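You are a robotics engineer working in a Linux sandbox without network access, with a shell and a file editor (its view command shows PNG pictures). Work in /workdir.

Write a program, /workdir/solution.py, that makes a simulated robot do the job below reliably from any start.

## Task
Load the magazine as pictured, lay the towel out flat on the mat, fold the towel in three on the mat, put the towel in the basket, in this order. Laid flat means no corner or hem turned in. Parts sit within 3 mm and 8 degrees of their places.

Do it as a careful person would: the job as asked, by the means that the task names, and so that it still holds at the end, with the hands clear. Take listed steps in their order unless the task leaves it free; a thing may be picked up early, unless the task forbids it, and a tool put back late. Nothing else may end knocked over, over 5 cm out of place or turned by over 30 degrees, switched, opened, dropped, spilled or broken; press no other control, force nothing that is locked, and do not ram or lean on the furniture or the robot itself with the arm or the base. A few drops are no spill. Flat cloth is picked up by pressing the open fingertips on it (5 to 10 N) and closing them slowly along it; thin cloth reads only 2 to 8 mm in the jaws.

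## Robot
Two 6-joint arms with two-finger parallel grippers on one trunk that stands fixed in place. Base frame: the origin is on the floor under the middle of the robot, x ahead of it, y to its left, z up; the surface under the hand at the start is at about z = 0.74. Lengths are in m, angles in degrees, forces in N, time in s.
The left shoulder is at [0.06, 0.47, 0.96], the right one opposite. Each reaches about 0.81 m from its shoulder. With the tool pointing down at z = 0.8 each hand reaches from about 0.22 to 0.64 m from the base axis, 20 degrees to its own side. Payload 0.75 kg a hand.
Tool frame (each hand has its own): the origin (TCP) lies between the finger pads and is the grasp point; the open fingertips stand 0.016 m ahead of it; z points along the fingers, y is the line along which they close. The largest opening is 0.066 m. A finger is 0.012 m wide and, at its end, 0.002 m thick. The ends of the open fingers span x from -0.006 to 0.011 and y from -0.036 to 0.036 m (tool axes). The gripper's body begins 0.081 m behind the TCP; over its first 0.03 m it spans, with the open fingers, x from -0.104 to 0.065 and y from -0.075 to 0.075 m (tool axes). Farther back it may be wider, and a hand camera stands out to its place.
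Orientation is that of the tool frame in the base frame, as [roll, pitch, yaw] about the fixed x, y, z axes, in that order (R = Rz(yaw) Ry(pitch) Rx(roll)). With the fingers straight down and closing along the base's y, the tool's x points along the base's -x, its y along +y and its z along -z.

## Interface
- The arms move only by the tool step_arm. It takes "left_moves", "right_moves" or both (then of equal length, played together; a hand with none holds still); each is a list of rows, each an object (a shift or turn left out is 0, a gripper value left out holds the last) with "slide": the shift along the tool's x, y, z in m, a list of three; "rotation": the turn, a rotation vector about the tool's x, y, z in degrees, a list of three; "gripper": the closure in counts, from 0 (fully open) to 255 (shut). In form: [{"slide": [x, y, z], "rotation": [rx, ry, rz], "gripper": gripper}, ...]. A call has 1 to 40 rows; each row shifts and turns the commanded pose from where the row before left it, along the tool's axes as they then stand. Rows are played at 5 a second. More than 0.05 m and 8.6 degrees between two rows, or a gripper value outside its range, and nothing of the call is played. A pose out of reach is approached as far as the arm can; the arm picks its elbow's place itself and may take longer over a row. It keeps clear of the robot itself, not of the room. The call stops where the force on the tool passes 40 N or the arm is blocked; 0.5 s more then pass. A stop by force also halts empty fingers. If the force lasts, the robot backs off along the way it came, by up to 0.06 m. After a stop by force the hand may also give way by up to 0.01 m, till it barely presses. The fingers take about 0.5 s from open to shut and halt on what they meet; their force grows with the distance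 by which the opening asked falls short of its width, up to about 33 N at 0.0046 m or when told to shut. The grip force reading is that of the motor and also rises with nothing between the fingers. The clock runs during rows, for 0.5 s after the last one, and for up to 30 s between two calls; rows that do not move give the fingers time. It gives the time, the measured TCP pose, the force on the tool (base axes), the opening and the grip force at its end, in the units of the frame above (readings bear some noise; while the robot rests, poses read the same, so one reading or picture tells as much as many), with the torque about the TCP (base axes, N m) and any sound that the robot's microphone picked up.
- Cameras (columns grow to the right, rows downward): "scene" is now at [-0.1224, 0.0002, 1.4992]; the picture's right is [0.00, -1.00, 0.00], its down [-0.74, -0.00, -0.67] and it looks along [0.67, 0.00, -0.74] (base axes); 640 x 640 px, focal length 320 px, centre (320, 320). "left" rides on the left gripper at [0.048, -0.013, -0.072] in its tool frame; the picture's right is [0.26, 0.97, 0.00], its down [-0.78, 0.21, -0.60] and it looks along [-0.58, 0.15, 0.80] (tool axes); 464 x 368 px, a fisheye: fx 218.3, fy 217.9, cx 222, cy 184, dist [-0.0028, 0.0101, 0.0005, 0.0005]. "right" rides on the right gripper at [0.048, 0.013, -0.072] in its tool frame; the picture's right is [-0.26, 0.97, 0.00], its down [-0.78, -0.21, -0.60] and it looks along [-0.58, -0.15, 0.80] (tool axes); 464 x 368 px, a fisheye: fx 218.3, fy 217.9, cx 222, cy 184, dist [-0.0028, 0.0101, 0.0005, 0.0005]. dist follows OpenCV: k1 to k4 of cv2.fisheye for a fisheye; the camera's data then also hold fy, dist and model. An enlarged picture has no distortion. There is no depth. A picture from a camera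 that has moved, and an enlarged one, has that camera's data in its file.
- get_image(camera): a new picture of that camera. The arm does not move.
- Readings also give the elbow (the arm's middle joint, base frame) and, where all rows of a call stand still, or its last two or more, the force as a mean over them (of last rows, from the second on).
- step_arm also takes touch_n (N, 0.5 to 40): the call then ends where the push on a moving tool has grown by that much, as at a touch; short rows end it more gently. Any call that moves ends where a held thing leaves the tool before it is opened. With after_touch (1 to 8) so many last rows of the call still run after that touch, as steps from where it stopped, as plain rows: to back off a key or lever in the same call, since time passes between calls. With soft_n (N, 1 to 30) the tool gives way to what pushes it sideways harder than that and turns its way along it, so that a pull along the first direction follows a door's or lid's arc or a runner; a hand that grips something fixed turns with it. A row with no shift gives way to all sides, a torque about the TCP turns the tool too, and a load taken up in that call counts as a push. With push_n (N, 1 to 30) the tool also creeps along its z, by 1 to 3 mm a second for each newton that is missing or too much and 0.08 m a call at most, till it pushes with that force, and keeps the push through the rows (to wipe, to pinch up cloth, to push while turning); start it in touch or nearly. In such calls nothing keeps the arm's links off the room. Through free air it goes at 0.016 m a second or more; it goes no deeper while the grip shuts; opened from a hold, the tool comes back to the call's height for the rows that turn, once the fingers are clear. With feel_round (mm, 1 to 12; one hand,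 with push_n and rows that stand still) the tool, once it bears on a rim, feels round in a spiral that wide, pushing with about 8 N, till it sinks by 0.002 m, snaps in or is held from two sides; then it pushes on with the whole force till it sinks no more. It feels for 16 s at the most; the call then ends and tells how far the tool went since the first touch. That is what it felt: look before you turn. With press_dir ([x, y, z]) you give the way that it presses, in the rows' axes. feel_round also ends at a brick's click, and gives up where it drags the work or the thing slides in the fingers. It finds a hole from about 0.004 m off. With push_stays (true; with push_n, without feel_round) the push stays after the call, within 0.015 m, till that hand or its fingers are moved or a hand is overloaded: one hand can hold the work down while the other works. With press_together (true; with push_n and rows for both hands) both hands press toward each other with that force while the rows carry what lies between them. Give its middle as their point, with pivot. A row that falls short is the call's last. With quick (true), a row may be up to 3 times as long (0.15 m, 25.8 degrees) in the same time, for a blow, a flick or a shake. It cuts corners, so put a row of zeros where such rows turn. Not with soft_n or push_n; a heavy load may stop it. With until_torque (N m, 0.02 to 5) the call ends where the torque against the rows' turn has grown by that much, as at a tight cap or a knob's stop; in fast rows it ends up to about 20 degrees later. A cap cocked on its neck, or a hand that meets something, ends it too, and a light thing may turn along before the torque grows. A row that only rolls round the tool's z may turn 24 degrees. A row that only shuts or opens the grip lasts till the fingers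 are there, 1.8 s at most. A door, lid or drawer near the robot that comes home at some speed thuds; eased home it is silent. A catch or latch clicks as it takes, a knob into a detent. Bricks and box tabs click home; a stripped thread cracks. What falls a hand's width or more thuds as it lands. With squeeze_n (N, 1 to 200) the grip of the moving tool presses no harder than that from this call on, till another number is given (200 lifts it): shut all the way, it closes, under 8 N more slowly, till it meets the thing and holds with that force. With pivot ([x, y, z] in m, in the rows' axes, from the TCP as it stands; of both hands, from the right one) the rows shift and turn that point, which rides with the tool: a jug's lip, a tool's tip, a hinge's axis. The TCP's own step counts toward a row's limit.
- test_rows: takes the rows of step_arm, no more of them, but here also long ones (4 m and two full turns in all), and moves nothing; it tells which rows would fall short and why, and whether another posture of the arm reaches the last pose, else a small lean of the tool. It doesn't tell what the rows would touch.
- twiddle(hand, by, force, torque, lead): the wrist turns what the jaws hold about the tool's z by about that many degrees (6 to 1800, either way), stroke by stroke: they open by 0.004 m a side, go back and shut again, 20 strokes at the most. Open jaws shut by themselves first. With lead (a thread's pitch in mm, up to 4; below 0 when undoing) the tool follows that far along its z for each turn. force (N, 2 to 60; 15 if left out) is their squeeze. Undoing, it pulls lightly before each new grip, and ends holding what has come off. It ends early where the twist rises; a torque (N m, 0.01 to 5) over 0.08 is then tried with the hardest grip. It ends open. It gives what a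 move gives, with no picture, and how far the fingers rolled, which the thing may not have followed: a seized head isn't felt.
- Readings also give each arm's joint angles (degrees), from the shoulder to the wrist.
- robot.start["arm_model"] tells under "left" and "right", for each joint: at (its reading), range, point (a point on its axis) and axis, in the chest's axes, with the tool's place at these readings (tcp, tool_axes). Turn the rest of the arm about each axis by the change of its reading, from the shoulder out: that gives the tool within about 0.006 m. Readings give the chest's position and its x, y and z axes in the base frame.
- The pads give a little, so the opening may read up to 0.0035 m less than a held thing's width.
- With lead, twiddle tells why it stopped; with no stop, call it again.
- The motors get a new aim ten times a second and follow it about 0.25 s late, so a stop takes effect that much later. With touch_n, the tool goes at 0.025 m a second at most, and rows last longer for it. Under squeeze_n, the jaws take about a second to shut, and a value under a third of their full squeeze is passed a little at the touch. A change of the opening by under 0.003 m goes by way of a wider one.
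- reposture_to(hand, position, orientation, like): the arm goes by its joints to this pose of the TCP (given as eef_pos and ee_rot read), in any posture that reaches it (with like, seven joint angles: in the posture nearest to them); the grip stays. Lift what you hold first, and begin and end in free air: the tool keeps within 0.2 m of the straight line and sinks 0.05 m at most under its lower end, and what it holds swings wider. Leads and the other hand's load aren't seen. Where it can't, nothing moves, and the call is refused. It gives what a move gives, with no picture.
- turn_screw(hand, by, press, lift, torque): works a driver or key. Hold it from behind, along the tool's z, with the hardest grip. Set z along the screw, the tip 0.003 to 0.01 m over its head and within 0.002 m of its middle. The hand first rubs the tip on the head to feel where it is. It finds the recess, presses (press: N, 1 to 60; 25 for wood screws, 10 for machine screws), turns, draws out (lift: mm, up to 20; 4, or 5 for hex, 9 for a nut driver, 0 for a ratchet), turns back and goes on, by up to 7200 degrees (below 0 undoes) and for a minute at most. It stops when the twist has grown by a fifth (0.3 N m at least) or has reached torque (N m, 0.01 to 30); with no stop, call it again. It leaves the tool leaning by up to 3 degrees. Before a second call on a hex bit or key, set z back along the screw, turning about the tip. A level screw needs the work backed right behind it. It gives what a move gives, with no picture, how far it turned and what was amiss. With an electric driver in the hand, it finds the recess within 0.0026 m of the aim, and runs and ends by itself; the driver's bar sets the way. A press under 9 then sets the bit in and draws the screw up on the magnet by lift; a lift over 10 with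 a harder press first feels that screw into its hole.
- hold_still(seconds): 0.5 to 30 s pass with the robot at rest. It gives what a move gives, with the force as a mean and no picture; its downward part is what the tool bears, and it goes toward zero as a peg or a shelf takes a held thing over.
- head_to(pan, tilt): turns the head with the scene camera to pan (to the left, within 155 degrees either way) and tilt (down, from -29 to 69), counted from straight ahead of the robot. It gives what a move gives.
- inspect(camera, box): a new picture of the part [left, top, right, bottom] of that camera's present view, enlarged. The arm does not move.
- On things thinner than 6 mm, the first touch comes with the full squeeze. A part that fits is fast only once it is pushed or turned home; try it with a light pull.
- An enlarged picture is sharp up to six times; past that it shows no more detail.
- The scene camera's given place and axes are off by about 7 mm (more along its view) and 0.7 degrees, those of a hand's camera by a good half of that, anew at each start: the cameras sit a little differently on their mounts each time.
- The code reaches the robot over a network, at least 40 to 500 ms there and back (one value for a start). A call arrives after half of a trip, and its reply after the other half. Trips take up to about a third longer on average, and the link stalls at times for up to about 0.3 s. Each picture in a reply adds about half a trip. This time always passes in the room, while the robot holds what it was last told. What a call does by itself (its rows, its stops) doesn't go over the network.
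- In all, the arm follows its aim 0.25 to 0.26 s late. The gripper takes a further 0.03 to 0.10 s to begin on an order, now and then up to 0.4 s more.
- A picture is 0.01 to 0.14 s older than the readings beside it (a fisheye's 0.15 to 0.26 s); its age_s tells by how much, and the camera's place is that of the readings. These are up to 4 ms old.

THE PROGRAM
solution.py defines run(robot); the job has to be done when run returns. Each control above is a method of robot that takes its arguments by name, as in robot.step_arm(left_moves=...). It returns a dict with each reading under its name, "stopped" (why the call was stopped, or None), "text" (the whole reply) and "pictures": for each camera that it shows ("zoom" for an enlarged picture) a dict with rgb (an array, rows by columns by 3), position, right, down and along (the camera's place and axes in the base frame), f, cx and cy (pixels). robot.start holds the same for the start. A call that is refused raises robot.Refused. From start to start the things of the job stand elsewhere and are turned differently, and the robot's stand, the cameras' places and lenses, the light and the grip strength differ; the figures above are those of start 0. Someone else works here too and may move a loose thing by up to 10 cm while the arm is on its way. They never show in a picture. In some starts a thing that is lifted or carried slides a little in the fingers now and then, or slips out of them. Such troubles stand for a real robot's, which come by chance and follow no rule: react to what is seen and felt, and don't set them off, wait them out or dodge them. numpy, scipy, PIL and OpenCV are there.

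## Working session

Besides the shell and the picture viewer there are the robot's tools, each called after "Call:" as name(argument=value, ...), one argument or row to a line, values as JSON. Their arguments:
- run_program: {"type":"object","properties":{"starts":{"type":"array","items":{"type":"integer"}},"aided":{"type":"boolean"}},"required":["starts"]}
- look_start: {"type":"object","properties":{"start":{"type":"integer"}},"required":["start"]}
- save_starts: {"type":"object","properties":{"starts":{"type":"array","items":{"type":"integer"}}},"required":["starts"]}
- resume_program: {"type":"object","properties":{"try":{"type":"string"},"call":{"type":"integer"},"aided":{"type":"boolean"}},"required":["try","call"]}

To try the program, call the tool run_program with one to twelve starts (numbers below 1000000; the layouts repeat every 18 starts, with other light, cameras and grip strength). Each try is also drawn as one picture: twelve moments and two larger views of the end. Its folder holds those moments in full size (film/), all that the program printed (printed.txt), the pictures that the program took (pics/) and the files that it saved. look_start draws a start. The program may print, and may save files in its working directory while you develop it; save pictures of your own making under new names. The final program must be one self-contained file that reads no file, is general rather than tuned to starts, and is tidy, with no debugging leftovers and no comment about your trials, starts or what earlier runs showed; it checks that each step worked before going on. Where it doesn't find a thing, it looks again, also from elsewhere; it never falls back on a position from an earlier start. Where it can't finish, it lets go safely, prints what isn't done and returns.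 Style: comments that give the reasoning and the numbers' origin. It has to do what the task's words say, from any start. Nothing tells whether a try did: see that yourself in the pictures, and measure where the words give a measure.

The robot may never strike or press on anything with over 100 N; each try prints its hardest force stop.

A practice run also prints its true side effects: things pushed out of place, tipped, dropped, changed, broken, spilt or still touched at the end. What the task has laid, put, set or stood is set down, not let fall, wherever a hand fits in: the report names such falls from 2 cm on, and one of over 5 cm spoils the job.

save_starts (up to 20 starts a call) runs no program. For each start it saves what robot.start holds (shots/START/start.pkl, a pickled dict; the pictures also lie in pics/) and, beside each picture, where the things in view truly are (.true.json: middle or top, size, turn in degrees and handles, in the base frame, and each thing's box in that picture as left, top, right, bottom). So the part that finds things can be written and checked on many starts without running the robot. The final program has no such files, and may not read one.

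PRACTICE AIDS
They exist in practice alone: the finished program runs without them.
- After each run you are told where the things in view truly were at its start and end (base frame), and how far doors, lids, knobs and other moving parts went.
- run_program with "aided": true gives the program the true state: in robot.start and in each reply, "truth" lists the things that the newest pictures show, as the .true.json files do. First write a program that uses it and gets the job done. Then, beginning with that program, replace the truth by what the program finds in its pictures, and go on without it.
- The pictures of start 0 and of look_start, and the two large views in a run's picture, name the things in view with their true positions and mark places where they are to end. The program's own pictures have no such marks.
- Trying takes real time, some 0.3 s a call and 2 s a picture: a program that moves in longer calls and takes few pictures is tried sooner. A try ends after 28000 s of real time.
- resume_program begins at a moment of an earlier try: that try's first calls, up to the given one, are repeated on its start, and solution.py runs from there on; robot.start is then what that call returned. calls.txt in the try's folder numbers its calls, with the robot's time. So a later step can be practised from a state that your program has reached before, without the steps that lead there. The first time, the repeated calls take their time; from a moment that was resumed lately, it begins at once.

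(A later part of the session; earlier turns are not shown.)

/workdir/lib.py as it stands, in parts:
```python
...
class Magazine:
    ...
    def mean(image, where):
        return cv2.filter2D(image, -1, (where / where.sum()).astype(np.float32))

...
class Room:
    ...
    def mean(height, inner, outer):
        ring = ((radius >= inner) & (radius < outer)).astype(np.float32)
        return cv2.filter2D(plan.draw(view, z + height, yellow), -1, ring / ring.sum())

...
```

```bash
cd /workdir; cat src/e_magazine.py
```

```text
# ----------------------------------------------------------------------------
# Loading the magazine
# ----------------------------------------------------------------------------

# A tip is a short cylinder under a dome; the cover is a clear disc with a yellow rim and hub.
TIP_RADIUS, TIP_SHANK = 0.008, 0.015
TIP_HEIGHT = TIP_SHANK + TIP_RADIUS
KINDS = "plain", "coated"
COVER_RADIUS, HUB_RADIUS, HUB_HEIGHT, HOLE_RADIUS = 0.062, 0.0172, 0.020, 0.0057


def tip_outline(base, axis, eye):
    """Points and outward normals of a tip's outline as seen from `eye`, for one or many bases.
    The first 9 are on the dome, the next 9 on the foot, the last 6 on the sides."""
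    base = np.asarray(base, float)[..., None, :]
    sight = unit(eye - base - TIP_SHANK / 2 * axis)
    side = unit(np.cross(axis, sight))
    angles = np.radians(np.linspace(10, 170, 9))[:, None]
    front = np.cross(side, axis) * np.where(sight @ axis < 0, -1, 1)[..., None]
    dome = np.cos(angles) * side + np.sin(angles) * np.cross(sight, side)
    foot = np.cos(angles) * side + np.sin(angles) * front
    flanks = np.array([[-1], [1]] * 3) * side
    heights = TIP_SHANK * np.r_[[1] * 9, [0] * 9, 0.2, 0.2, 0.5, 0.5, 0.8, 0.8][:, None]
    points = base + heights * axis + TIP_RADIUS * np.concatenate([dome, foot, flanks], -2)
    return points, np.concatenate([dome, unit(np.cos(angles) * side - np.sin(angles) * np.cross(sight, side)), flanks], -2)


def tip_scores(view, bases, axis=UP):
    """How well a tip's outline fits the picture at each base, from 0 to 1: the colour must
    change across the outline all round, and be alike just outside it."""
    scale = view.f[0] / norm(bases.mean(0) - view.p)
    image = np.log(blur(view.rgb, max(0.0006 * scale, 0.7)) + 8)
    points, normals = tip_outline(bases, axis, view.p)
    pixels = view.project(points + 0.0045 * normals)
    inner, outer = (sample(image, view.project(points + step * normals)) for step in (-0.0015, 0.0015))
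    step, beyond = norm(inner - outer), norm(sample(image, pixels) - outer)
    return (np.clip((step - beyond) / 0.25, -0.5, 1) * view.inside(pixels)).mean(-1)


def tip_kind(view, base, axis=UP):
    points = base + np.linspace(0.3, 0.9, 7)[:, None] * TIP_HEIGHT * axis
    r, g, b = sample(blur(view.rgb, 1.5), view.project(points)).mean(0)
    return "plain" if r > 1.35 * b else "coated"


def hidden_pixels(view, room, cover):
    """Mask of the picture's parts that show the magazine, the card or the cover's hub."""
    magazine, card = room.magazine, room.card
    plate = Rectangle(at_height(magazine.centre, PLATE_Z), magazine.yaw, [PLATE_SIDE] * 2).corners()
    circle = np.array([direction(a) for a in range(0, 360, 20)])
    foot = card.corners()[:2]
    solids = [np.vstack([plate, plate - 0.008 * UP]),
              np.vstack([magazine.centre + 0.06 * circle + z * UP for z in (-0.012, 0.011)]),
              np.vstack([foot, foot + CARD_HEIGHT * (UP + np.tan(CARD_LEAN) * card.axes[0])])]
    if cover is not None:
        solids.append(np.vstack([cover + HUB_RADIUS * circle + z * UP for z in (0, HUB_HEIGHT)]))
    mask = np.zeros(view.rgb.shape[:2], np.uint8)
    for solid in solids:
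        cv2.fillConvexPoly(mask, cv2.convexHull(np.round(view.project(solid)).astype(np.int32)), 1)
    return mask


def find_tips(view, centre, half, hidden=None, least=0.66):
    """The upright tips on a square of the table that score at least so much, best first.
    None is sought wholly within the mask `hidden`."""
    plan = Plan(centre, half, 0.002)
    bases = plan.grid(TABLE_Z)
    scores = tip_scores(view, bases.reshape(-1, 3)).reshape(plan.size, -1).astype(np.float32)
    if hidden is not None:
        scores[np.all([sample(hidden, view.project(bases + z * UP)) for z in (0, TIP_SHANK)], axis=0)] = 0
    tips = []
    while scores.max() > least:
        cell = cv2.minMaxLoc(scores)[3]
        tips.append(Part(plan.points(cell, TABLE_Z), tip_kind(view, plan.points(cell, TABLE_Z))))
        cv2.circle(scores, cell, 7, 0, -1)
    return tips


def fit_tip(view, near):
    """The tip, upright or fallen, whose outline fits best near a point; None if none does."""
    middles = Plan(near, 0.018, 0.0015).grid(0).reshape(-1, 3)
    best = 0.66, None
    for axis in [UP] + [direction(angle) for angle in range(0, 360, 10)]:
        bases = middles + TABLE_Z * UP + (0 if axis is UP else TIP_RADIUS * UP - TIP_HEIGHT / 2 * axis)
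        scores = tip_scores(view, bases, axis)
        if scores.max() > best[0]:
            # With 36 ways to lie, one may well beat the upright outline narrowly.
            best = scores.max() + 0.05 * (axis is UP), Part(bases[scores.argmax()], tip_kind(view, bases[scores.argmax()], axis), axis)
    return best[1]


def cup_tints(view, magazine):
    """Red against blue where each cup's tip would show, with the light disc as 1. A coated tip
    raises a blue cup's 0.2 to 0.55 by 0.23 or more, a copper one a black cup's 1 by 2 or more."""
    image, ring = blur(view.rgb, 0.8), np.array([direction(a) for a in range(0, 360, 30)])
    domes = magazine.cups[:, None] + np.vstack([0.002 * ring[::3], 0.0045 * ring]) + (TIP_HEIGHT - 0.004) * UP
    r, _, b = (np.median(sample(image, view.project(domes)), axis=1)
               / np.median(sample(image, view.project(magazine.centre + 0.024 * ring)), axis=0)).T
    return r / b


def yellowness(rgb):
    r, g, b = np.moveaxis(blur(rgb, 0.8), -1, 0)
    return np.clip((np.minimum(r, 1.3 * g) - b) / (r + b + 30) - 2 * np.maximum(r - 1.5 * g, 0) / (r + 30), 0, 1)


def find_cover(view, centre, half, z=TABLE_Z):
    """The middle of the cover's underside on a level square, by its yellow rim and hub, or None."""
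    plan = Plan(centre, half, 0.001)
    yellow = yellowness(view.rgb)
    radius = norm(np.dstack(np.meshgrid(*[np.arange(-70, 71) * plan.cell] * 2)))

    def mean(height, inner, outer):
        ring = ((radius >= inner) & (radius < outer)).astype(np.float32)
        return cv2.filter2D(plan.draw(view, z + height, yellow), -1, ring / ring.sum())

    rim = mean(0.003, COVER_RADIUS - 0.0015, COVER_RADIUS + 0.0015) - mean(0.003, COVER_RADIUS + 0.005, COVER_RADIUS + 0.008)
    _, score, _, cell = cv2.minMaxLoc(np.minimum(rim, mean(HUB_HEIGHT, 0.007, 0.013)))
    return plan.points(cell, z) if score > 0.08 else None


YAWS = np.arange(-150, 91, 15)      # what the left wrist reaches all over its side


class Part:
    """A loose part: a plain or a coated tip, or the cover. Its axis points away from its foot."""

    def __init__(self, foot, kind, axis=UP):
        self.foot, self.kind, self.axis, self.is_tip, self.fallen = foot, kind, axis, kind != "cover", axis is not UP
        self.radius, self.height = (TIP_RADIUS, TIP_HEIGHT) if self.is_tip else (HUB_RADIUS, HUB_HEIGHT)
        self.middle = foot + self.height / 2 * axis

    def grip(self, lean):
        """From the foot to the finger ends. A tip is held as low as leaves the fingers' lower
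        corners over the cup's rim when it is nearly home; the hub, clear of the cover's disc."""
        return ((0.010 if self.is_tip else 0.008) + 0.006 * abs(np.sin(np.radians(lean)))) * UP

    def locate(self, view, foot, reach, held=False, least=0.45):
        """The foot's place by the part's outline near `foot`; None unless so much of that is found."""
        if self.is_tip:
            points, normals = tip_outline(foot, UP, view.p)
            used = np.r_[1:8, 10:17] if held else slice(None)       # the fingers hide the flanks
            shift, share = place_outline(view, points[used], normals[used], reach, False)
        else:
            # The hub's light top, against its hole and against the ground beyond it.
            ways = np.array([direction(heading(foot - view.p) + a) for a in range(-180, 180, 15)])
            far = ways[9:16]
            shift, share = place_outline(view, foot + HUB_HEIGHT * UP + np.vstack([HOLE_RADIUS * ways, HUB_RADIUS * far]),
                                         np.vstack([ways, -far]), reach, True)
        return foot + shift if share > least else None

    def carrying(self, magazine, goal, yaws, lean):
        """The hand's poses that carry the part to over its place: low, so that it has little
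        way to fall, and round the pin."""
        centre = magazine.centre
        distance, first = norm((self.foot - centre)[:2]), heading(self.foot - centre)
        # 1 cm over standing tips; then 7 mm over those in their cups, or over the pin.
        low = max(TABLE_Z + TIP_HEIGHT + 0.010, self.foot[2] + 0.015)
        high, rise = (CUP_FLOOR_Z + TIP_HEIGHT + 0.007, 0.09) if self.is_tip else (PIN_Z + 0.007, 0.09)
        feet = [at_height(self.foot, low)]
        if distance > rise + (0.03 if self.is_tip else 0.07):
            feet.append(at_height(centre + (rise + (0.02 if self.is_tip else 0.06)) * direction(first), low))
        if not self.is_tip:
            feet.append(at_height(feet[-1], CUP_FLOOR_Z + TIP_HEIGHT))
        feet.append(at_height(centre + min(distance, rise) * direction(first), high))
        swing = wrap(heading(goal - centre) - first)
        if self.is_tip and abs(swing) > 60:
            feet.append(at_height(centre + 0.055 * direction(first + swing / 2), high))
        feet = np.array(feet + [at_height(goal, high)])
        way = np.r_[0, np.cumsum(norm(np.diff(feet, axis=0)) + 1e-6)]
        return [(foot + self.grip(lean), pointing(np.interp(gone, [0, way[-1]], yaws), lean)) for foot, gone in zip(feet, way)]


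def fit_cup(view, cup, R):
    """A cup's place by those edges that a hand over it, with axes R, leaves in sight; or None."""
    ways = np.array([direction(heading(R[:, 0]) + a) for a in range(-66, 67, 11)] * 2)
    outward = np.repeat([1, -1], 13)
    points = cup + np.repeat([CUP_OUTER, CUP_INNER], 13)[:, None] * ways
    # A wall that faces the camera is bounded by its foot, any other by its rim.
    points[:, 2] = np.where(np.sum((view.p - points) * ways, 1) * outward > 0, CUP_FLOOR_Z + 0.0005, CUP_RIM_Z - 0.001)
    shift, share = place_outline(view, points, outward[:, None] * ways, 0.006, True)
    return cup + shift if share > 0.6 else None


class Loader:
    """Loads the magazine with the left hand as its card shows: the plain (copper) tips into
    the black cups, the coated (grey) ones into the blue cups, then the cover onto the pin."""

    def __init__(self, rig, room):
        self.rig, self.room, self.arm, self.magazine = rig, room, rig.left, room.magazine
        self.filled, self.tips, self.cover = set(), [], None
        self.empty = None           # the tints of the empty cups in this light
        self.shifts = []            # where the hand's camera saw cups, against the head's
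        self.failures = []          # (foot, yaw) of the attempts that came to nothing
        self.phantoms = []          # where something seemed a fallen tip from afar, and was none

    def free_cups(self, kind):
        """Farthest first: the near ones leave most freedom for tips that are awkward to take."""
        cups = [k for k in range(CUP_COUNT) if k not in self.filled and self.magazine.blue[k] == (kind == "coated")]
        return sorted(cups, key=lambda k: -norm(self.magazine.cups[k] - self.arm.shoulder))

    def note_obstacles(self):
        feet = [tip.foot for tip in self.tips if not tip.fallen] + [self.magazine.cups[k] for k in self.filled]
        self.room.posts = [(foot, TIP_RADIUS, foot[2] + TIP_HEIGHT, TIP_RADIUS) for foot in feet]
        self.room.posts += [(tip.middle, 0.014, TABLE_Z + 2 * TIP_RADIUS, TIP_RADIUS) for tip in self.tips if tip.fallen]
        if self.cover is not None:
            foot = self.cover.foot
            self.room.posts += [(foot, HUB_RADIUS, foot[2] + HUB_HEIGHT, 0), (foot, COVER_RADIUS + 0.002, foot[2] + 0.006, 0)]

    def views(self):
        """Pictures, each with the square of the table that is searched in it: the head's of the
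        parts' side, the hand's from over the magazine and from the left, the head's of the mat."""
        rig, arm, mat = self.rig, self.arm, self.room.mat
        withdraw(rig, self.room, arm)
        middle = mat.centre + [0.02, 0.42, 0]
        yield rig.look_over(middle, 0.32), middle, 0.36
        for offset, yaw, target, half in (([0, 0, 0.15], 0, [0.08, 0.02, 0], 0.12), ([-0.08, 0.2, 0.2], -60, [-0.05, 0.1, 0], 0.22)):
            p, target = self.magazine.centre + offset, self.magazine.centre + target
            travel(rig, self.room, arm, p, arm.leaned_out(p, pointing(yaw, 22)), MAX_OPENING)
            yield rig.close_up(arm, target, half + 0.04), target, half
        withdraw(rig, self.room, arm)
        yield rig.look_over(mat.centre, 0.2), mat.centre, 0.2

    def survey(self):
        """Find the loose parts anew, in as many views as it takes, and see which cups are filled."""
        plate, found = Rectangle(self.magazine.centre, self.magazine.yaw, [PLATE_SIDE] * 2), []

        def new(tip):
            taken = [(other.middle, 0.014) for other in found] + [(cover, COVER_RADIUS)] * (cover is not None)
            taken += [(phantom, 0.014) for phantom in self.phantoms if tip and tip.fallen]
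            return tip and plate.outside(tip.foot) > 0.004 and all(norm((tip.middle - middle)[:2]) > radius for middle, radius in taken)

        def complete():
            self.tips = [tip for kind in KINDS for tip in [tip for tip in found if tip.kind == kind][:len(self.free_cups(kind))]]
            self.note_obstacles()
            return len(self.tips) + len(self.filled) == CUP_COUNT

        for index, (view, middle, half) in enumerate(self.views()):
            if index == 0:
                cover = find_cover(view, middle, 0.4)
                self.cover = None if cover is None else Part(cover, "cover")
                tints, blue = cup_tints(view, self.magazine), self.magazine.blue
                if self.empty is None:
                    self.empty = np.minimum(tints, np.where(blue, 0.55, 1.2))
                self.filled = set(np.flatnonzero(tints > self.empty + np.where(blue, 0.12, 1)))
            hidden = hidden_pixels(view, self.room, cover)
            found += [tip for tip in find_tips(view, middle, half, hidden) if new(tip)]
            if not complete():
                # A fallen tip still fits an upright outline in part.
                for guess in [tip for tip in find_tips(view, middle, half, hidden, 0.35) if new(tip)][:8]:
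                    found += filter(new, [fit_tip(view, guess.foot)])
            if complete():
                return

    def stances(self, part, foot, lean, spare):
        """The yaws, each with a cost, at which the hand fits round the part at this foot."""
        arm, p, outward = self.arm, foot + part.grip(lean), heading(foot - self.arm.shoulder)
        found = []
        for yaw in YAWS:
            R = pointing(yaw, lean)
            if all(arm.reaches(p + step, R) for step in (0.008 * direction(outward), 0.035 * UP)):
                free = self.room.clearance(p, R, 2 * part.radius + spare, skip=part.foot)
                if free > 0.002:
                    # Narrow gaps count against a yaw, and so does a nearly straight wrist, which turns wildly.
                    straight = max(15 - np.degrees(abs(arm.solve(p, R)[4])), 0)
                    failed = sum(norm(foot - other) < 0.01 and abs(yaw - tried) < 20 for other, tried in self.failures)
                    found.append((abs(wrap(yaw - outward)) + 8000 * max(0.008 - free, 0) + 5 * straight + 80 * failed, yaw))
        return found

    def plan(self, part, goal):
        """The hand's yaws at the part and at its place, and its lean, which has to be the same at
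        both; None if there are none. Upright fingers that face away from the shoulder are best."""
        for lean in sorted(range(-24, 37, 4), key=lambda lean: abs(lean) + 10 * (lean < 0)):
            places = self.stances(part, goal, lean, 0.008)
            picks = self.stances(part, part.foot, lean, 0.014) if places else []
            pairs = sorted((cost + other + abs(pick - place) / 2, pick, place) for cost, pick in picks for other, place in places)
            for _, *yaws in pairs[:8]:
                joints = self.arm.solve(part.foot + part.grip(lean), pointing(yaws[0], lean))
                if self.room.passable(self.arm, joints, part.carrying(self.magazine, goal, yaws, lean), 2 * part.radius, part.foot):
                    return yaws, lean
        return None

    def holds(self, part):
        """The jaws read up to 3.5 mm less than what they hold (robot's data)."""
        return abs(self.arm.opening - 2 * part.radius + 0.0015) < 0.003

    def descend(self, p, R, opening):
        """Come down to a pose within a millimetre or two, by correcting 12 mm over it."""
        rig, arm = self.rig, self.arm
        rig.go(arm, p + 0.012 * UP, R, speed=0.06, opening=opening)
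        rig.correct(arm)
        rig.go(arm, p, speed=0.04)
        if abs((arm.pose()[0] - p)[2]) > 0.0015:
            # The first correction can overshoot; the second starts from a settled arm.
            rig.correct(arm)
            rig.go(arm, p + 0.012 * UP, speed=0.06)
            rig.go(arm, p, speed=0.04)

    def pick(self, part, yaw, lean):
        """Look at the part from just over it, take it and lift it 15 mm. Returns its foot in
        the tool's axes, or None if it is not there or not held."""
        rig, arm, grip = self.rig, self.arm, part.grip(lean)
        travel(rig, self.room, arm, part.foot + (part.height + 0.014) * UP, pointing(yaw, lean), min(2 * part.radius + 0.028, MAX_OPENING))
        view = rig.close_up(arm, part.foot + 0.01 * UP, part.radius + 0.022)
        # Other things fit up to 45 % of a tip's outline. A grey tip in the hand's shadow may show
        # little more, so less will do each time that the head has seen it there again.
        again = sum(norm(part.foot - other) < 0.01 for other, _ in self.failures[:-1])
        foot = part.locate(view, part.foot, 0.012, least=max(0.56 - 0.06 * again, 0.35) if part.is_tip else 0.45)
        if foot is None or part.is_tip and tip_kind(view, foot) != part.kind:
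            return None
        part.foot = foot
        self.descend(foot + grip, pointing(yaw, lean), 2 * part.radius + 0.014)
        p, R = arm.pose()
        held = R.T @ (foot - p) * [1, 0, 1]         # the jaws centre it between them
        rig.grip(arm, 0.0, rest=3)
        if self.holds(part):
            rig.go(arm, foot + grip + 0.015 * UP, speed=0.08, rest=1)
            p, R = arm.pose()
            seen = part.locate(rig.close_up(arm, p + R @ held + 0.01 * UP, part.radius + 0.022), p + R @ held, 0.005, held=True)
            if self.holds(part):
                return held if seen is None else R.T @ (seen - p)
        self.let_go(part)
        return None

    def let_go(self, part):
        rig, arm = self.rig, self.arm
        above = arm.aim()[0] + 0.025 * UP
        rig.grip(arm, 2 * part.radius + 0.009, rest=1)
        # The robot stops once when it notices that the part stays behind.
        if rig.go(arm, above, speed=0.06):
            rig.go(arm, above, speed=0.06)

    def insert(self, part, held, goal, mouth):
        """Lower the held part's foot through the height `mouth` to `goal`; True once it is in."""
        rig, arm = self.rig, self.arm
        hand = goal - arm.aim()[1] @ held
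        # A part that has caught stays at the mouth; one that is halfway is as good as in.
        slack = min((mouth - goal[2]) / 2, 0.006)

        def short_by(z):
            p, R = arm.pose()
            return (p + R @ held)[2] - z

        for z in (mouth + 0.011, mouth + 0.003):
            rig.go(arm, hand + (z - goal[2]) * UP, speed=0.04)
            rig.correct(arm)
        # In steps of about 1 cm, so that a part that has caught is pressed with a few newtons only.
        for z in np.linspace(mouth, goal[2], int(round((mouth - goal[2]) / 0.012)) + 1)[1:]:
            if rig.go(arm, hand + (z - goal[2]) * UP, speed=0.025) or short_by(z) > slack:
                rig.take(rig.robot.step_arm(left_moves=[{"slide": [0.0, 0.0, 0.0]}] * 3, push_n=8, feel_round=4,
                                            press_dir=(arm.tcp[1].T @ -UP).tolist()))
                rig.anchor(arm)
                break
        return short_by(goal[2]) < slack

    def deliver(self, part, held, goal, lean):
        """From over its place, make up to three attempts to put the held part in; True once it is."""
        rig, arm, over = self.rig, self.arm, self.arm.aim()
        for _ in range(3):
            if not self.holds(part):
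                break
            cup = fit_cup(rig.close_up(arm, goal + 0.02 * UP, 0.032), goal, arm.pose()[1]) if part.is_tip else None
            if cup is not None:
                self.shifts.append(cup - goal)
            shift = np.median(self.shifts or [np.zeros(3)], axis=0) if cup is None else self.shifts[-1]
            # A tip goes as deep as leaves the fingers over the rim; the last millimetres it settles by itself.
            spare = max(0.0015 + (part.grip(lean) + over[1] @ held)[2], 0.0005) if part.is_tip else 0
            if self.insert(part, held, goal + shift + spare * UP, CUP_RIM_Z if part.is_tip else PIN_Z):
                return self.holds(part)
            rig.go(arm, *over, speed=0.05, rest=1)
        return False

    def move(self, part, goal, yaws, lean):
        """Take a part to its place; True if it was let go there."""
        rig, arm = self.rig, self.arm
        self.failures.append((part.foot, yaws[0]))      # of no account once the part has left that place
        held = self.pick(part, yaws[0], lean)
        if held is None:
            return False
        path = part.carrying(self.magazine, goal, yaws, lean)
        try:
            arrived = not rig.move({arm: path}, speed=0.15, rest=1) and self.deliver(part, held, goal, lean)
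        except OutOfReach:
            arrived = False
        if self.holds(part) and not arrived:
            # Back to where it stood, to be taken anew.
            nearest = np.argmin([norm(p - arm.pose()[0]) for p, _ in path])
            rig.move({arm: path[nearest::-1] + [(part.foot - path[0][1] @ held, path[0][1])]}, speed=0.06)
        self.let_go(part)
        return arrived

    def rightings(self, tip):
        """Ways to set a fallen tip on its foot, as the hand's poses where it takes it and lets go.
        The hand leans over the dome, and then as far the other way as its housing allows; the
        last few degrees the tip rights itself. Failing that, it is turned to lie more handily."""
        p, towards = at_height(tip.foot + 0.009 * tip.axis, TABLE_Z + 0.0065), heading(self.arm.shoulder - tip.foot)
        for first, last in ((48, -38), (-38, 48), (42, -28), (-28, 42)):
            R = pointing(heading(-np.sign(first) * tip.axis), first)
            for yaw in sorted(YAWS, key=lambda yaw: abs(wrap(yaw - yaw_of(R)))):
                change = pointing(yaw, last) @ R.T
                low = (change @ (tip.foot - p))[2] - TIP_RADIUS * norm((change @ tip.axis)[:2])
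                yield (p, R), (at_height(p, TABLE_Z + 0.001 - low), change @ R)
        for lean in (0, 16):
            for flip in (0, 180):
                yield (p, pointing(heading(tip.axis) + flip, lean)), (p + 0.001 * UP, pointing(towards + flip, lean))

    def stand_up(self, tip):
        """Look at a tip that seems fallen from above, and set it on its foot.
        Returns True if it turns out to stand already."""
        rig, arm, middle, index = self.rig, self.arm, tip.middle, self.tips.index(tip)
        over = at_height(middle, TABLE_Z + 0.05)
        travel(rig, self.room, arm, over, arm.leaned_out(over, pointing(heading(over - arm.shoulder))), 0.05)
        tip = fit_tip(rig.close_up(arm, middle, 0.045), middle)
        if tip is None:
            self.phantoms.append(middle)
            return False
        if not tip.fallen:
            self.tips[index] = tip
            self.note_obstacles()
            return True
        for first, last in self.rightings(tip):
            poses = [raised(first, 0.035), first, raised(first, 0.035), raised(last, 0.035), last]
            if arm.reaches(*poses[0]) and self.room.passable(arm, arm.solve(*poses[0]), poses, 0.026, middle):
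                travel(rig, self.room, arm, *poses[0], 0.03)
                self.descend(*first, 0.03)
                rig.grip(arm, 0.0, rest=3)
                if self.holds(tip):
                    rig.move({arm: poses[2:4]}, speed=0.08)
                    self.descend(*last, None)
                self.let_go(tip)
                break
        return False

    def load_one(self, kind):
        """Put a tip into one of the free cups. Returns whether all is still as it was surveyed."""
        tips = sorted((tip for tip in self.tips if tip.kind == kind), key=lambda tip: -norm(tip.foot - self.arm.shoulder))
        jobs = ((tip, k, self.plan(tip, self.magazine.cups[k])) for k in self.free_cups(kind) for tip in tips if not tip.fallen)
        tip, k, plan = next((job for job in jobs if job[2]), (None, None, None))
        if plan and self.move(tip, self.magazine.cups[k], *plan):
            self.filled.add(k)
            self.tips.remove(tip)
            self.note_obstacles()
            return True
        fallen = [tip for tip in tips if tip.fallen]
        return bool(fallen) and not plan and self.stand_up(fallen[0])

    def load(self):
        """Fill the cups kind by kind, till the head sees them all filled."""
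        for _ in range(20):
            self.survey()
            if len(self.filled) == CUP_COUNT:
                return
            try:
                for kind in KINDS:
                    while self.free_cups(kind) and self.load_one(kind):
                        pass
                    if self.free_cups(kind):
                        break
            except Trouble as trouble:
                print("Trying again, as %s." % trouble)
        raise Trouble("not all tips are in the magazine")

    def close(self):
        """Put the cover on, and see that it lies on the post."""
        goal = at_height(self.magazine.centre, POST_Z)
        for _ in range(4):
            plan = self.cover and self.plan(self.cover, goal)
            try:
                if plan and self.move(self.cover, goal, *plan):
                    self.cover.foot = goal
                    self.note_obstacles()
            except Trouble as trouble:
                print("Trying again, as %s." % trouble)
            withdraw(self.rig, self.room, self.arm)
            seen = find_cover(self.rig.look_over(goal, 0.1), goal, 0.09, POST_Z)
            if seen is not None and norm(seen - goal) < 0.005:
                return
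            self.survey()
        raise Trouble("the cover is not on the magazine")

    def run(self):
        self.load()
        self.close()
```

```bash
cd /workdir; ls runs/052_start37 runs/052_start37/pics; cat runs/052_start37/calls.txt | cut -c1-200
```

```text
runs/052_start37:
calls.txt
film
film.png
lags.pkl
pics
printed.txt
solution.py
v001.pkl
v002.pkl
v003.pkl
v004.pkl
v005.pkl
v006.pkl
v007.pkl
v008.pkl
v009.pkl
v010.pkl
v011.pkl
v012.pkl
v013.pkl
v014.pkl

runs/052_start37/pics:
000_left.json
000_left.png
000_right.json
000_right.png
000_scene.json
000_scene.png
006_scene.json
006_scene.png
007_zoom.json
007_zoom.png
008_scene.json
008_scene.png
011_left.json
011_left.png
014_zoom.json
014_zoom.png
017_zoom.json
017_zoom.png
019_left.json
019_left.png
022_left.json
022_left.png
024_left.json
024_left.png
027_left.json
027_left.png
029_left.json
029_left.png
032_left.json
032_left.png
034_left.json
034_left.png
037_left.json
037_left.png
1 0.8 s reposture_to
2 1.5 s reposture_to
3 5.3 s step_arm
4 6.4 s head_to
5 6.5 s get_image
6 6.7 s inspect
7 6.8 s get_image
8 12.0 s step_arm
9 12.1 s get_image
10 13.9 s step_arm
11 16.3 s step_arm
12 16.4 s inspect
13 18.0 s step_arm
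14 18.1 s inspect
15 20.7 s step_arm
16 20.7 s get_image
17 24.9 s step_arm
18 25.0 s get_image
19 26.7 s step_arm
20 26.7 s get_image
21 31.3 s step_arm
22 31.3 s get_image
23 34.4 s step_arm
24 34.4 s get_image
25 37.2 s step_arm
26 37.3 s get_image
27 40.7 s step_arm
28 40.8 s get_image
29 44.0 s step_arm
30 44.1 s get_image
```

```bash
cd /workdir; cat dv.py | head -80; python3 -c "
import cv2,numpy as np,glob
fs=sorted(glob.glob('runs/052_start37/pics/0[1-3]*_*.png'))
ims=[cv2.resize(cv2.imread(f),(348,276)) for f in fs]
while len(ims)%4: ims.append(ims[0]*0)
cv2.imwrite('m.png',np.vstack([np.hstack(ims[i:i+4]) for i in range(0,len(ims),4)]))
print(fs)"
```

```text
from lib import *
import pickle,glob
np.set_printoptions(precision=4,suppress=True,linewidth=170)
def load(f):
    d=pickle.load(open(f,'rb')); v=View.__new__(View); v.__dict__.update(d); v.rgb=cv2.imdecode(d['rgb'],1)[...,::-1].copy(); v.file=f; v.n=int(f[-7:-4]); return v
def views(run,who=None,cam=None):
    out=[]
    for f in sorted(glob.glob(f'runs/{run}/v[0-9]*.pkl')):
        d=pickle.load(open(f,'rb'))
        if (who is None or who in d['who']) and (cam is None or d['cam']==cam): out.append(load(f))
    return out
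def sheet(ims,out='m.png',cols=4,w=450,labels=None):
    T=[]
    for k,i in enumerate(ims):
        lab=labels[k] if labels else ''
        if isinstance(i,View): lab=lab or i.file[5:-4].replace('start','s')+' %.0fs'%i.t; i=i.rgb
        if i.ndim==2: i=np.dstack([np.clip(i*(255 if i.max()<=1 else 1),0,255).astype(np.uint8)]*3)
        i=cv2.resize(i,(w,int(i.shape[0]*w/i.shape[1])),interpolation=cv2.INTER_AREA if w<i.shape[1] else cv2.INTER_CUBIC); i=np.ascontiguousarray(i)
        cv2.putText(i,lab,(3,13),0,0.45,(255,255,0),1,cv2.LINE_AA); T.append(i)
    h=max(i.shape[0] for i in T); W=np.zeros((h*((len(T)+cols-1)//cols),w*cols,3),np.uint8)
    for k,i in enumerate(T): W[k//cols*h:k//cols*h+i.shape[0],k%cols*w:k%cols*w+w]=i
    cv2.imwrite(out,W[...,::-1])
import json
def start_truth(s):
    T=json.load(open(glob.glob(f'shots/{s%18}/pics/*scene*.true.json')[0]))
    return T['things'] if isinstance(T,dict) else T
def state(run): return pickle.load(open(f'runs/{run}/state.pkl','rb'))
def shift_of(run):
    s=int(run.split('start')[1]); return state(run)['mat'][0]-[t for t in start_truth(s) if t['name']=='mat'][0]['top']
def mark(v,P,col=(0,255,0),r=4,names=None):
    for k,p in enumerate(np.atleast_2d(v.project(P))):
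        if not np.all(np.abs(p)<5000): continue
        cv2.circle(v.rgb,tuple(np.round(p).astype(int)),r,col,1)
        if names is not False: cv2.putText(v.rgb,str(k if names is None else names[k]),tuple(np.round(p+5).astype(int)),0,0.5,col)
def offline(run,k=0):
    """arms, mat and room of an earlier run"""
    st=state(run); mat=Rectangle(st['mat'][0],st['mat'][1],[.36,.36]); s0=pickle.load(open('shots/%d/start.pkl'%(int(run.split('start')[1])%18),'rb'))
    arms=[Arm(n,s0) for n in ('left','right')]
    for a in arms: a.offsets,a.shift,a.mount=st['arms'][a.name]
    Z=views(run,'find_magazine'); n0=Z[0].n
    class FR:
        def look_over(s,c,h): return Z.pop(0)
    r=FR(); r.scene=[v for v in views(run,'look','scene') if v.n<n0][-1]
    return arms,mat,Room(r,mat)
['runs/052_start37/pics/011_left.png', 'runs/052_start37/pics/014_zoom.png', 'runs/052_start37/pics/017_zoom.png', 'runs/052_start37/pics/019_left.png', 'runs/052_start37/pics/022_left.png', 'runs/052_start37/pics/024_left.png', 'runs/052_start37/pics/027_left.png', 'runs/052_start37/pics/029_left.png', 'runs/052_start37/pics/032_left.png', 'runs/052_start37/pics/034_left.png', 'runs/052_start37/pics/037_left.png']
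```

View /workdir/m.png

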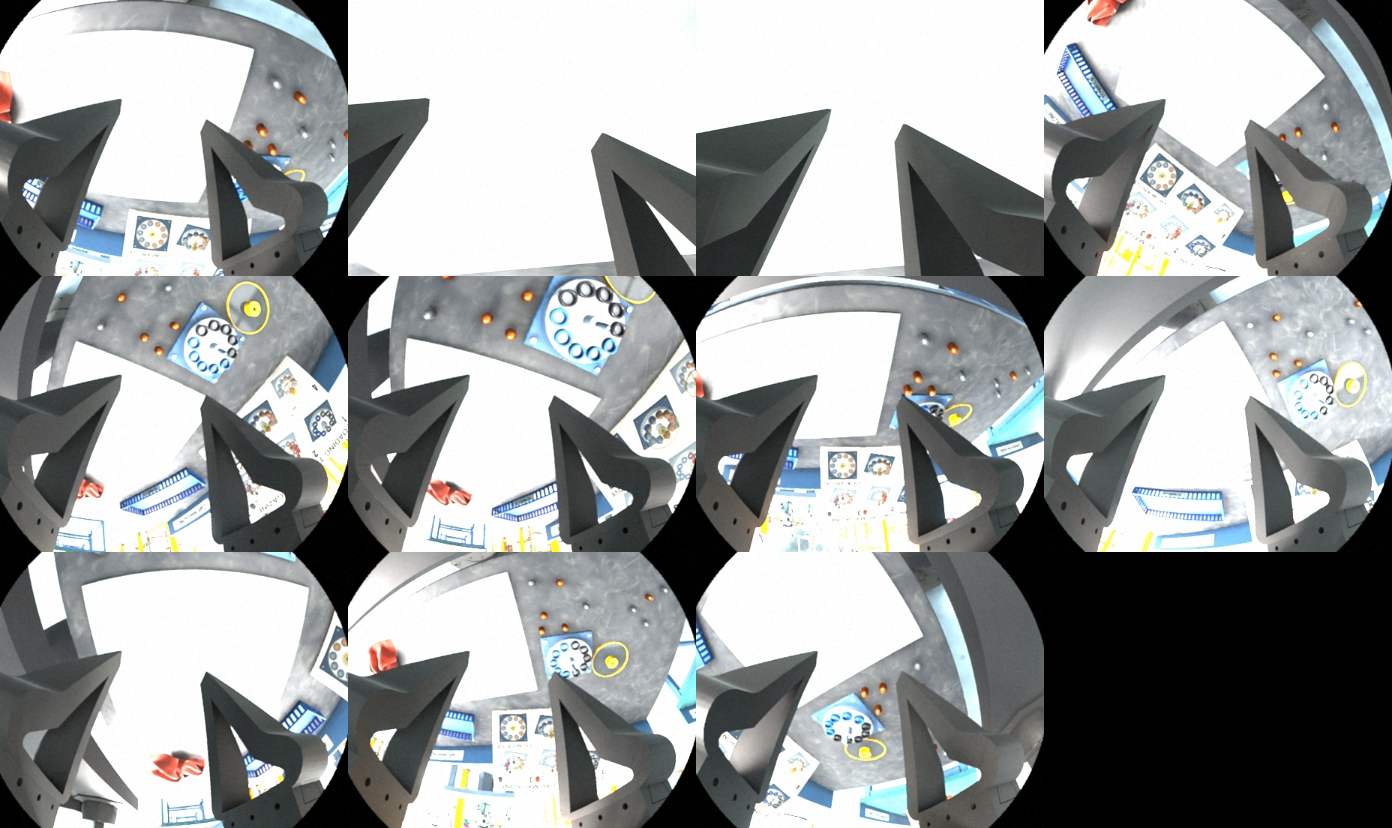

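```bash
cd /workdir; cat > t60.py <<'E'
from dv import *
import re
seen={}
for d in sorted(glob.glob('runs/0*_start*'))+sorted(glob.glob('shots/*')):
    s=int(re.search(r'(\d+)$',d)[1])
    if s in seen: continue
    fs={c:glob.glob(d+f'/pics/000_{c}.png') or glob.glob(d+f'/pics/*{c}.png') for c in('scene','left','right')}
    if not all(fs.values()): continue
    o=[]
    for c in fs:
        im=cv2.imread(sorted(fs[c])[0])
        h,w=im.shape[:2]; 
        im=im[h//4:3*h//4,w//4:3*w//4]
        o.append('%s sat %.2f p70 %s'%(c,(im.min(2)>=250).mean(),np.percentile(im.reshape(-1,3),70,axis=0)[::-1].astype(int)))
    seen[s]=o
for s in sorted(seen): print(s,' | '.join(seen[s]))
E
python3 t60.py; ls shots
```

```text
0 scene sat 0.00 p70 [ 82  94 109] | left sat 0.00 p70 [ 94 101 114] | right sat 0.00 p70 [123 150 163]
1 scene sat 0.00 p70 [80 79 81] | left sat 0.01 p70 [134 134 132] | right sat 0.00 p70 [151 173 166]
2 scene sat 0.00 p70 [ 84  97 111] | left sat 0.00 p70 [ 88  94 103] | right sat 0.00 p70 [110 129 171]
3 scene sat 0.00 p70 [60 66 74] | left sat 0.00 p70 [78 88 98] | right sat 0.00 p70 [128 151 152]
4 scene sat 0.00 p70 [123 139 140] | left sat 0.00 p70 [88 95 97] | right sat 0.00 p70 [194 214 208]
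5 scene sat 0.00 p70 [85 97 98] | left sat 0.00 p70 [ 91  97 106] | right sat 0.00 p70 [151 178 175]
6 scene sat 0.00 p70 [79 87 93] | left sat 0.00 p70 [79 85 88] | right sat 0.00 p70 [174 200 193]
7 scene sat 0.00 p70 [79 86 98] | left sat 0.01 p70 [106 121 143] | right sat 0.00 p70 [149 174 183]
8 scene sat 0.00 p70 [ 91  98 111] | left sat 0.00 p70 [ 83  95 113] | right sat 0.00 p70 [147 176 186]
9 scene sat 0.00 p70 [ 82  89 100] | left sat 0.00 p70 [ 90 101 117] | right sat 0.00 p70 [169 197 204]
10 scene sat 0.00 p70 [142 148 159] | left sat 0.00 p70 [143 156 166] | right sat 0.00 p70 [222 246 247]
11 scene sat 0.00 p70 [ 83  91 107] | left sat 0.01 p70 [163 186 206] | right sat 0.00 p70 [126 150 189]
12 scene sat 0.00 p70 [104 106 105] | left sat 0.00 p70 [124 124 120] | right sat 0.00 p70 [205 223 211]
13 scene sat 0.00 p70 [72 76 87] | left sat 0.00 p70 [102 119 148] | right sat 0.00 p70 [135 156 166]
14 scene sat 0.00 p70 [ 99 112 128] | left sat 0.00 p70 [ 85 109 135] | right sat 0.00 p70 [138 165 185]
15 scene sat 0.00 p70 [108 115 121] | left sat 0.00 p70 [ 99 107 111] | right sat 0.00 p70 [197 220 218]
16 scene sat 0.00 p70 [123 140 144] | left sat 0.00 p70 [60 64 73] | right sat 0.00 p70 [144 161 163]
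17 scene sat 0.00 p70 [83 87 91] | left sat 0.00 p70 [75 83 88] | right sat 0.00 p70 [163 196 195]
18 scene sat 0.00 p70 [117 128 140] | left sat 0.00 p70 [85 90 95] | right sat 0.00 p70 [150 177 179]
19 scene sat 0.00 p70 [72 78 86] | left sat 0.00 p70 [123 134 143] | right sat 0.00 p70 [135 158 162]
20 scene sat 0.00 p70 [67 71 76] | left sat 0.00 p70 [68 73 77] | right sat 0.00 p70 [138 162 163]
21 scene sat 0.00 p70 [62 65 70] | left sat 0.00 p70 [83 91 99] | right sat 0.01 p70 [171 197 204]
22 scene sat 0.00 p70 [112 128 148] | left sat 0.00 p70 [104 112 125] | right sat 0.00 p70 [150 175 179]
24 scene sat 0.00 p70 [119 127 126] | left sat 0.00 p70 [126 131 137] | right sat 0.04 p70 [222 247 239]
26 scene sat 0.00 p70 [ 95 107 125] | left sat 0.00 p70 [114 125 142] | right sat 0.00 p70 [109 137 171]
27 scene sat 0.00 p70 [ 90  97 105] | left sat 0.00 p70 [101 105 113] | right sat 0.00 p70 [151 175 179]
29 scene sat 0.00 p70 [88 91 93] | left sat 0.01 p70 [160 156 153] | right sat 0.00 p70 [207 225 217]
30 scene sat 0.00 p70 [119 141 154] | left sat 0.00 p70 [127 138 148] | right sat 0.00 p70 [175 206 209]
32 scene sat 0.00 p70 [80 81 83] | left sat 0.00 p70 [106 112 120] | right sat 0.00 p70 [183 198 190]
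33 scene sat 0.00 p70 [113 129 148] | left sat 0.00 p70 [ 83  93 103] | right sat 0.00 p70 [170 190 188]
34 scene sat 0.00 p70 [91 90 91] | left sat 0.01 p70 [115 118 123] | right sat 0.00 p70 [137 161 167]
37 scene sat 0.00 p70 [121 133 133] | left sat 0.29 p70 [250 252 252] | right sat 0.00 p70 [155 155 172]
38 scene sat 0.00 p70 [68 73 80] | left sat 0.00 p70 [ 86  92 101] | right sat 0.00 p70 [133 153 154]
39 scene sat 0.00 p70 [66 65 68] | left sat 0.00 p70 [91 94 98] | right sat 0.00 p70 [147 162 158]
40 scene sat 0.00 p70 [102 114 128] | left sat 0.00 p70 [122 138 160] | right sat 0.00 p70 [165 197 207]
41 scene sat 0.00 p70 [67 67 74] | left sat 0.00 p70 [121 137 159] | right sat 0.00 p70 [121 143 150]
42 scene sat 0.00 p70 [ 85 107 128] | left sat 0.01 p70 [169 185 200] | right sat 0.00 p70 [124 156 165]
43 scene sat 0.00 p70 [ 97 105 116] | left sat 0.00 p70 [123 136 150] | right sat 0.00 p70 [152 183 188]
44 scene sat 0.00 p70 [102 117 127] | left sat 0.00 p70 [141 154 158] | right sat 0.00 p70 [183 208 212]
45 scene sat 0.00 p70 [75 82 88] | left sat 0.00 p70 [ 87  97 107] | right sat 0.00 p70 [134 161 165]
46 scene sat 0.00 p70 [82 81 87] | left sat 0.09 p70 [182 192 205] | right sat 0.00 p70 [163 188 190]
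47 scene sat 0.00 p70 [100 103 111] | left sat 0.01 p70 [130 144 163] | right sat 0.00 p70 [201 229 237]
48 scene sat 0.00 p70 [100 105 109] | left sat 0.00 p70 [103 101 100] | right sat 0.00 p70 [162 171 159]
50 scene sat 0.00 p70 [ 88  93 107] | left sat 0.00 p70 [129 137 151] | right sat 0.00 p70 [139 160 192]
52 scene sat 0.01 p70 [141 165 179] | left sat 0.01 p70 [128 133 147] | right sat 0.00 p70 [159 187 195]
56 scene sat 0.00 p70 [82 86 94] | left sat 0.00 p70 [105 110 118] | right sat 0.00 p70 [115 129 149]
0
1
10
11
12
13
14
15
16
17
2
3
4
5
6
7
8
9
```

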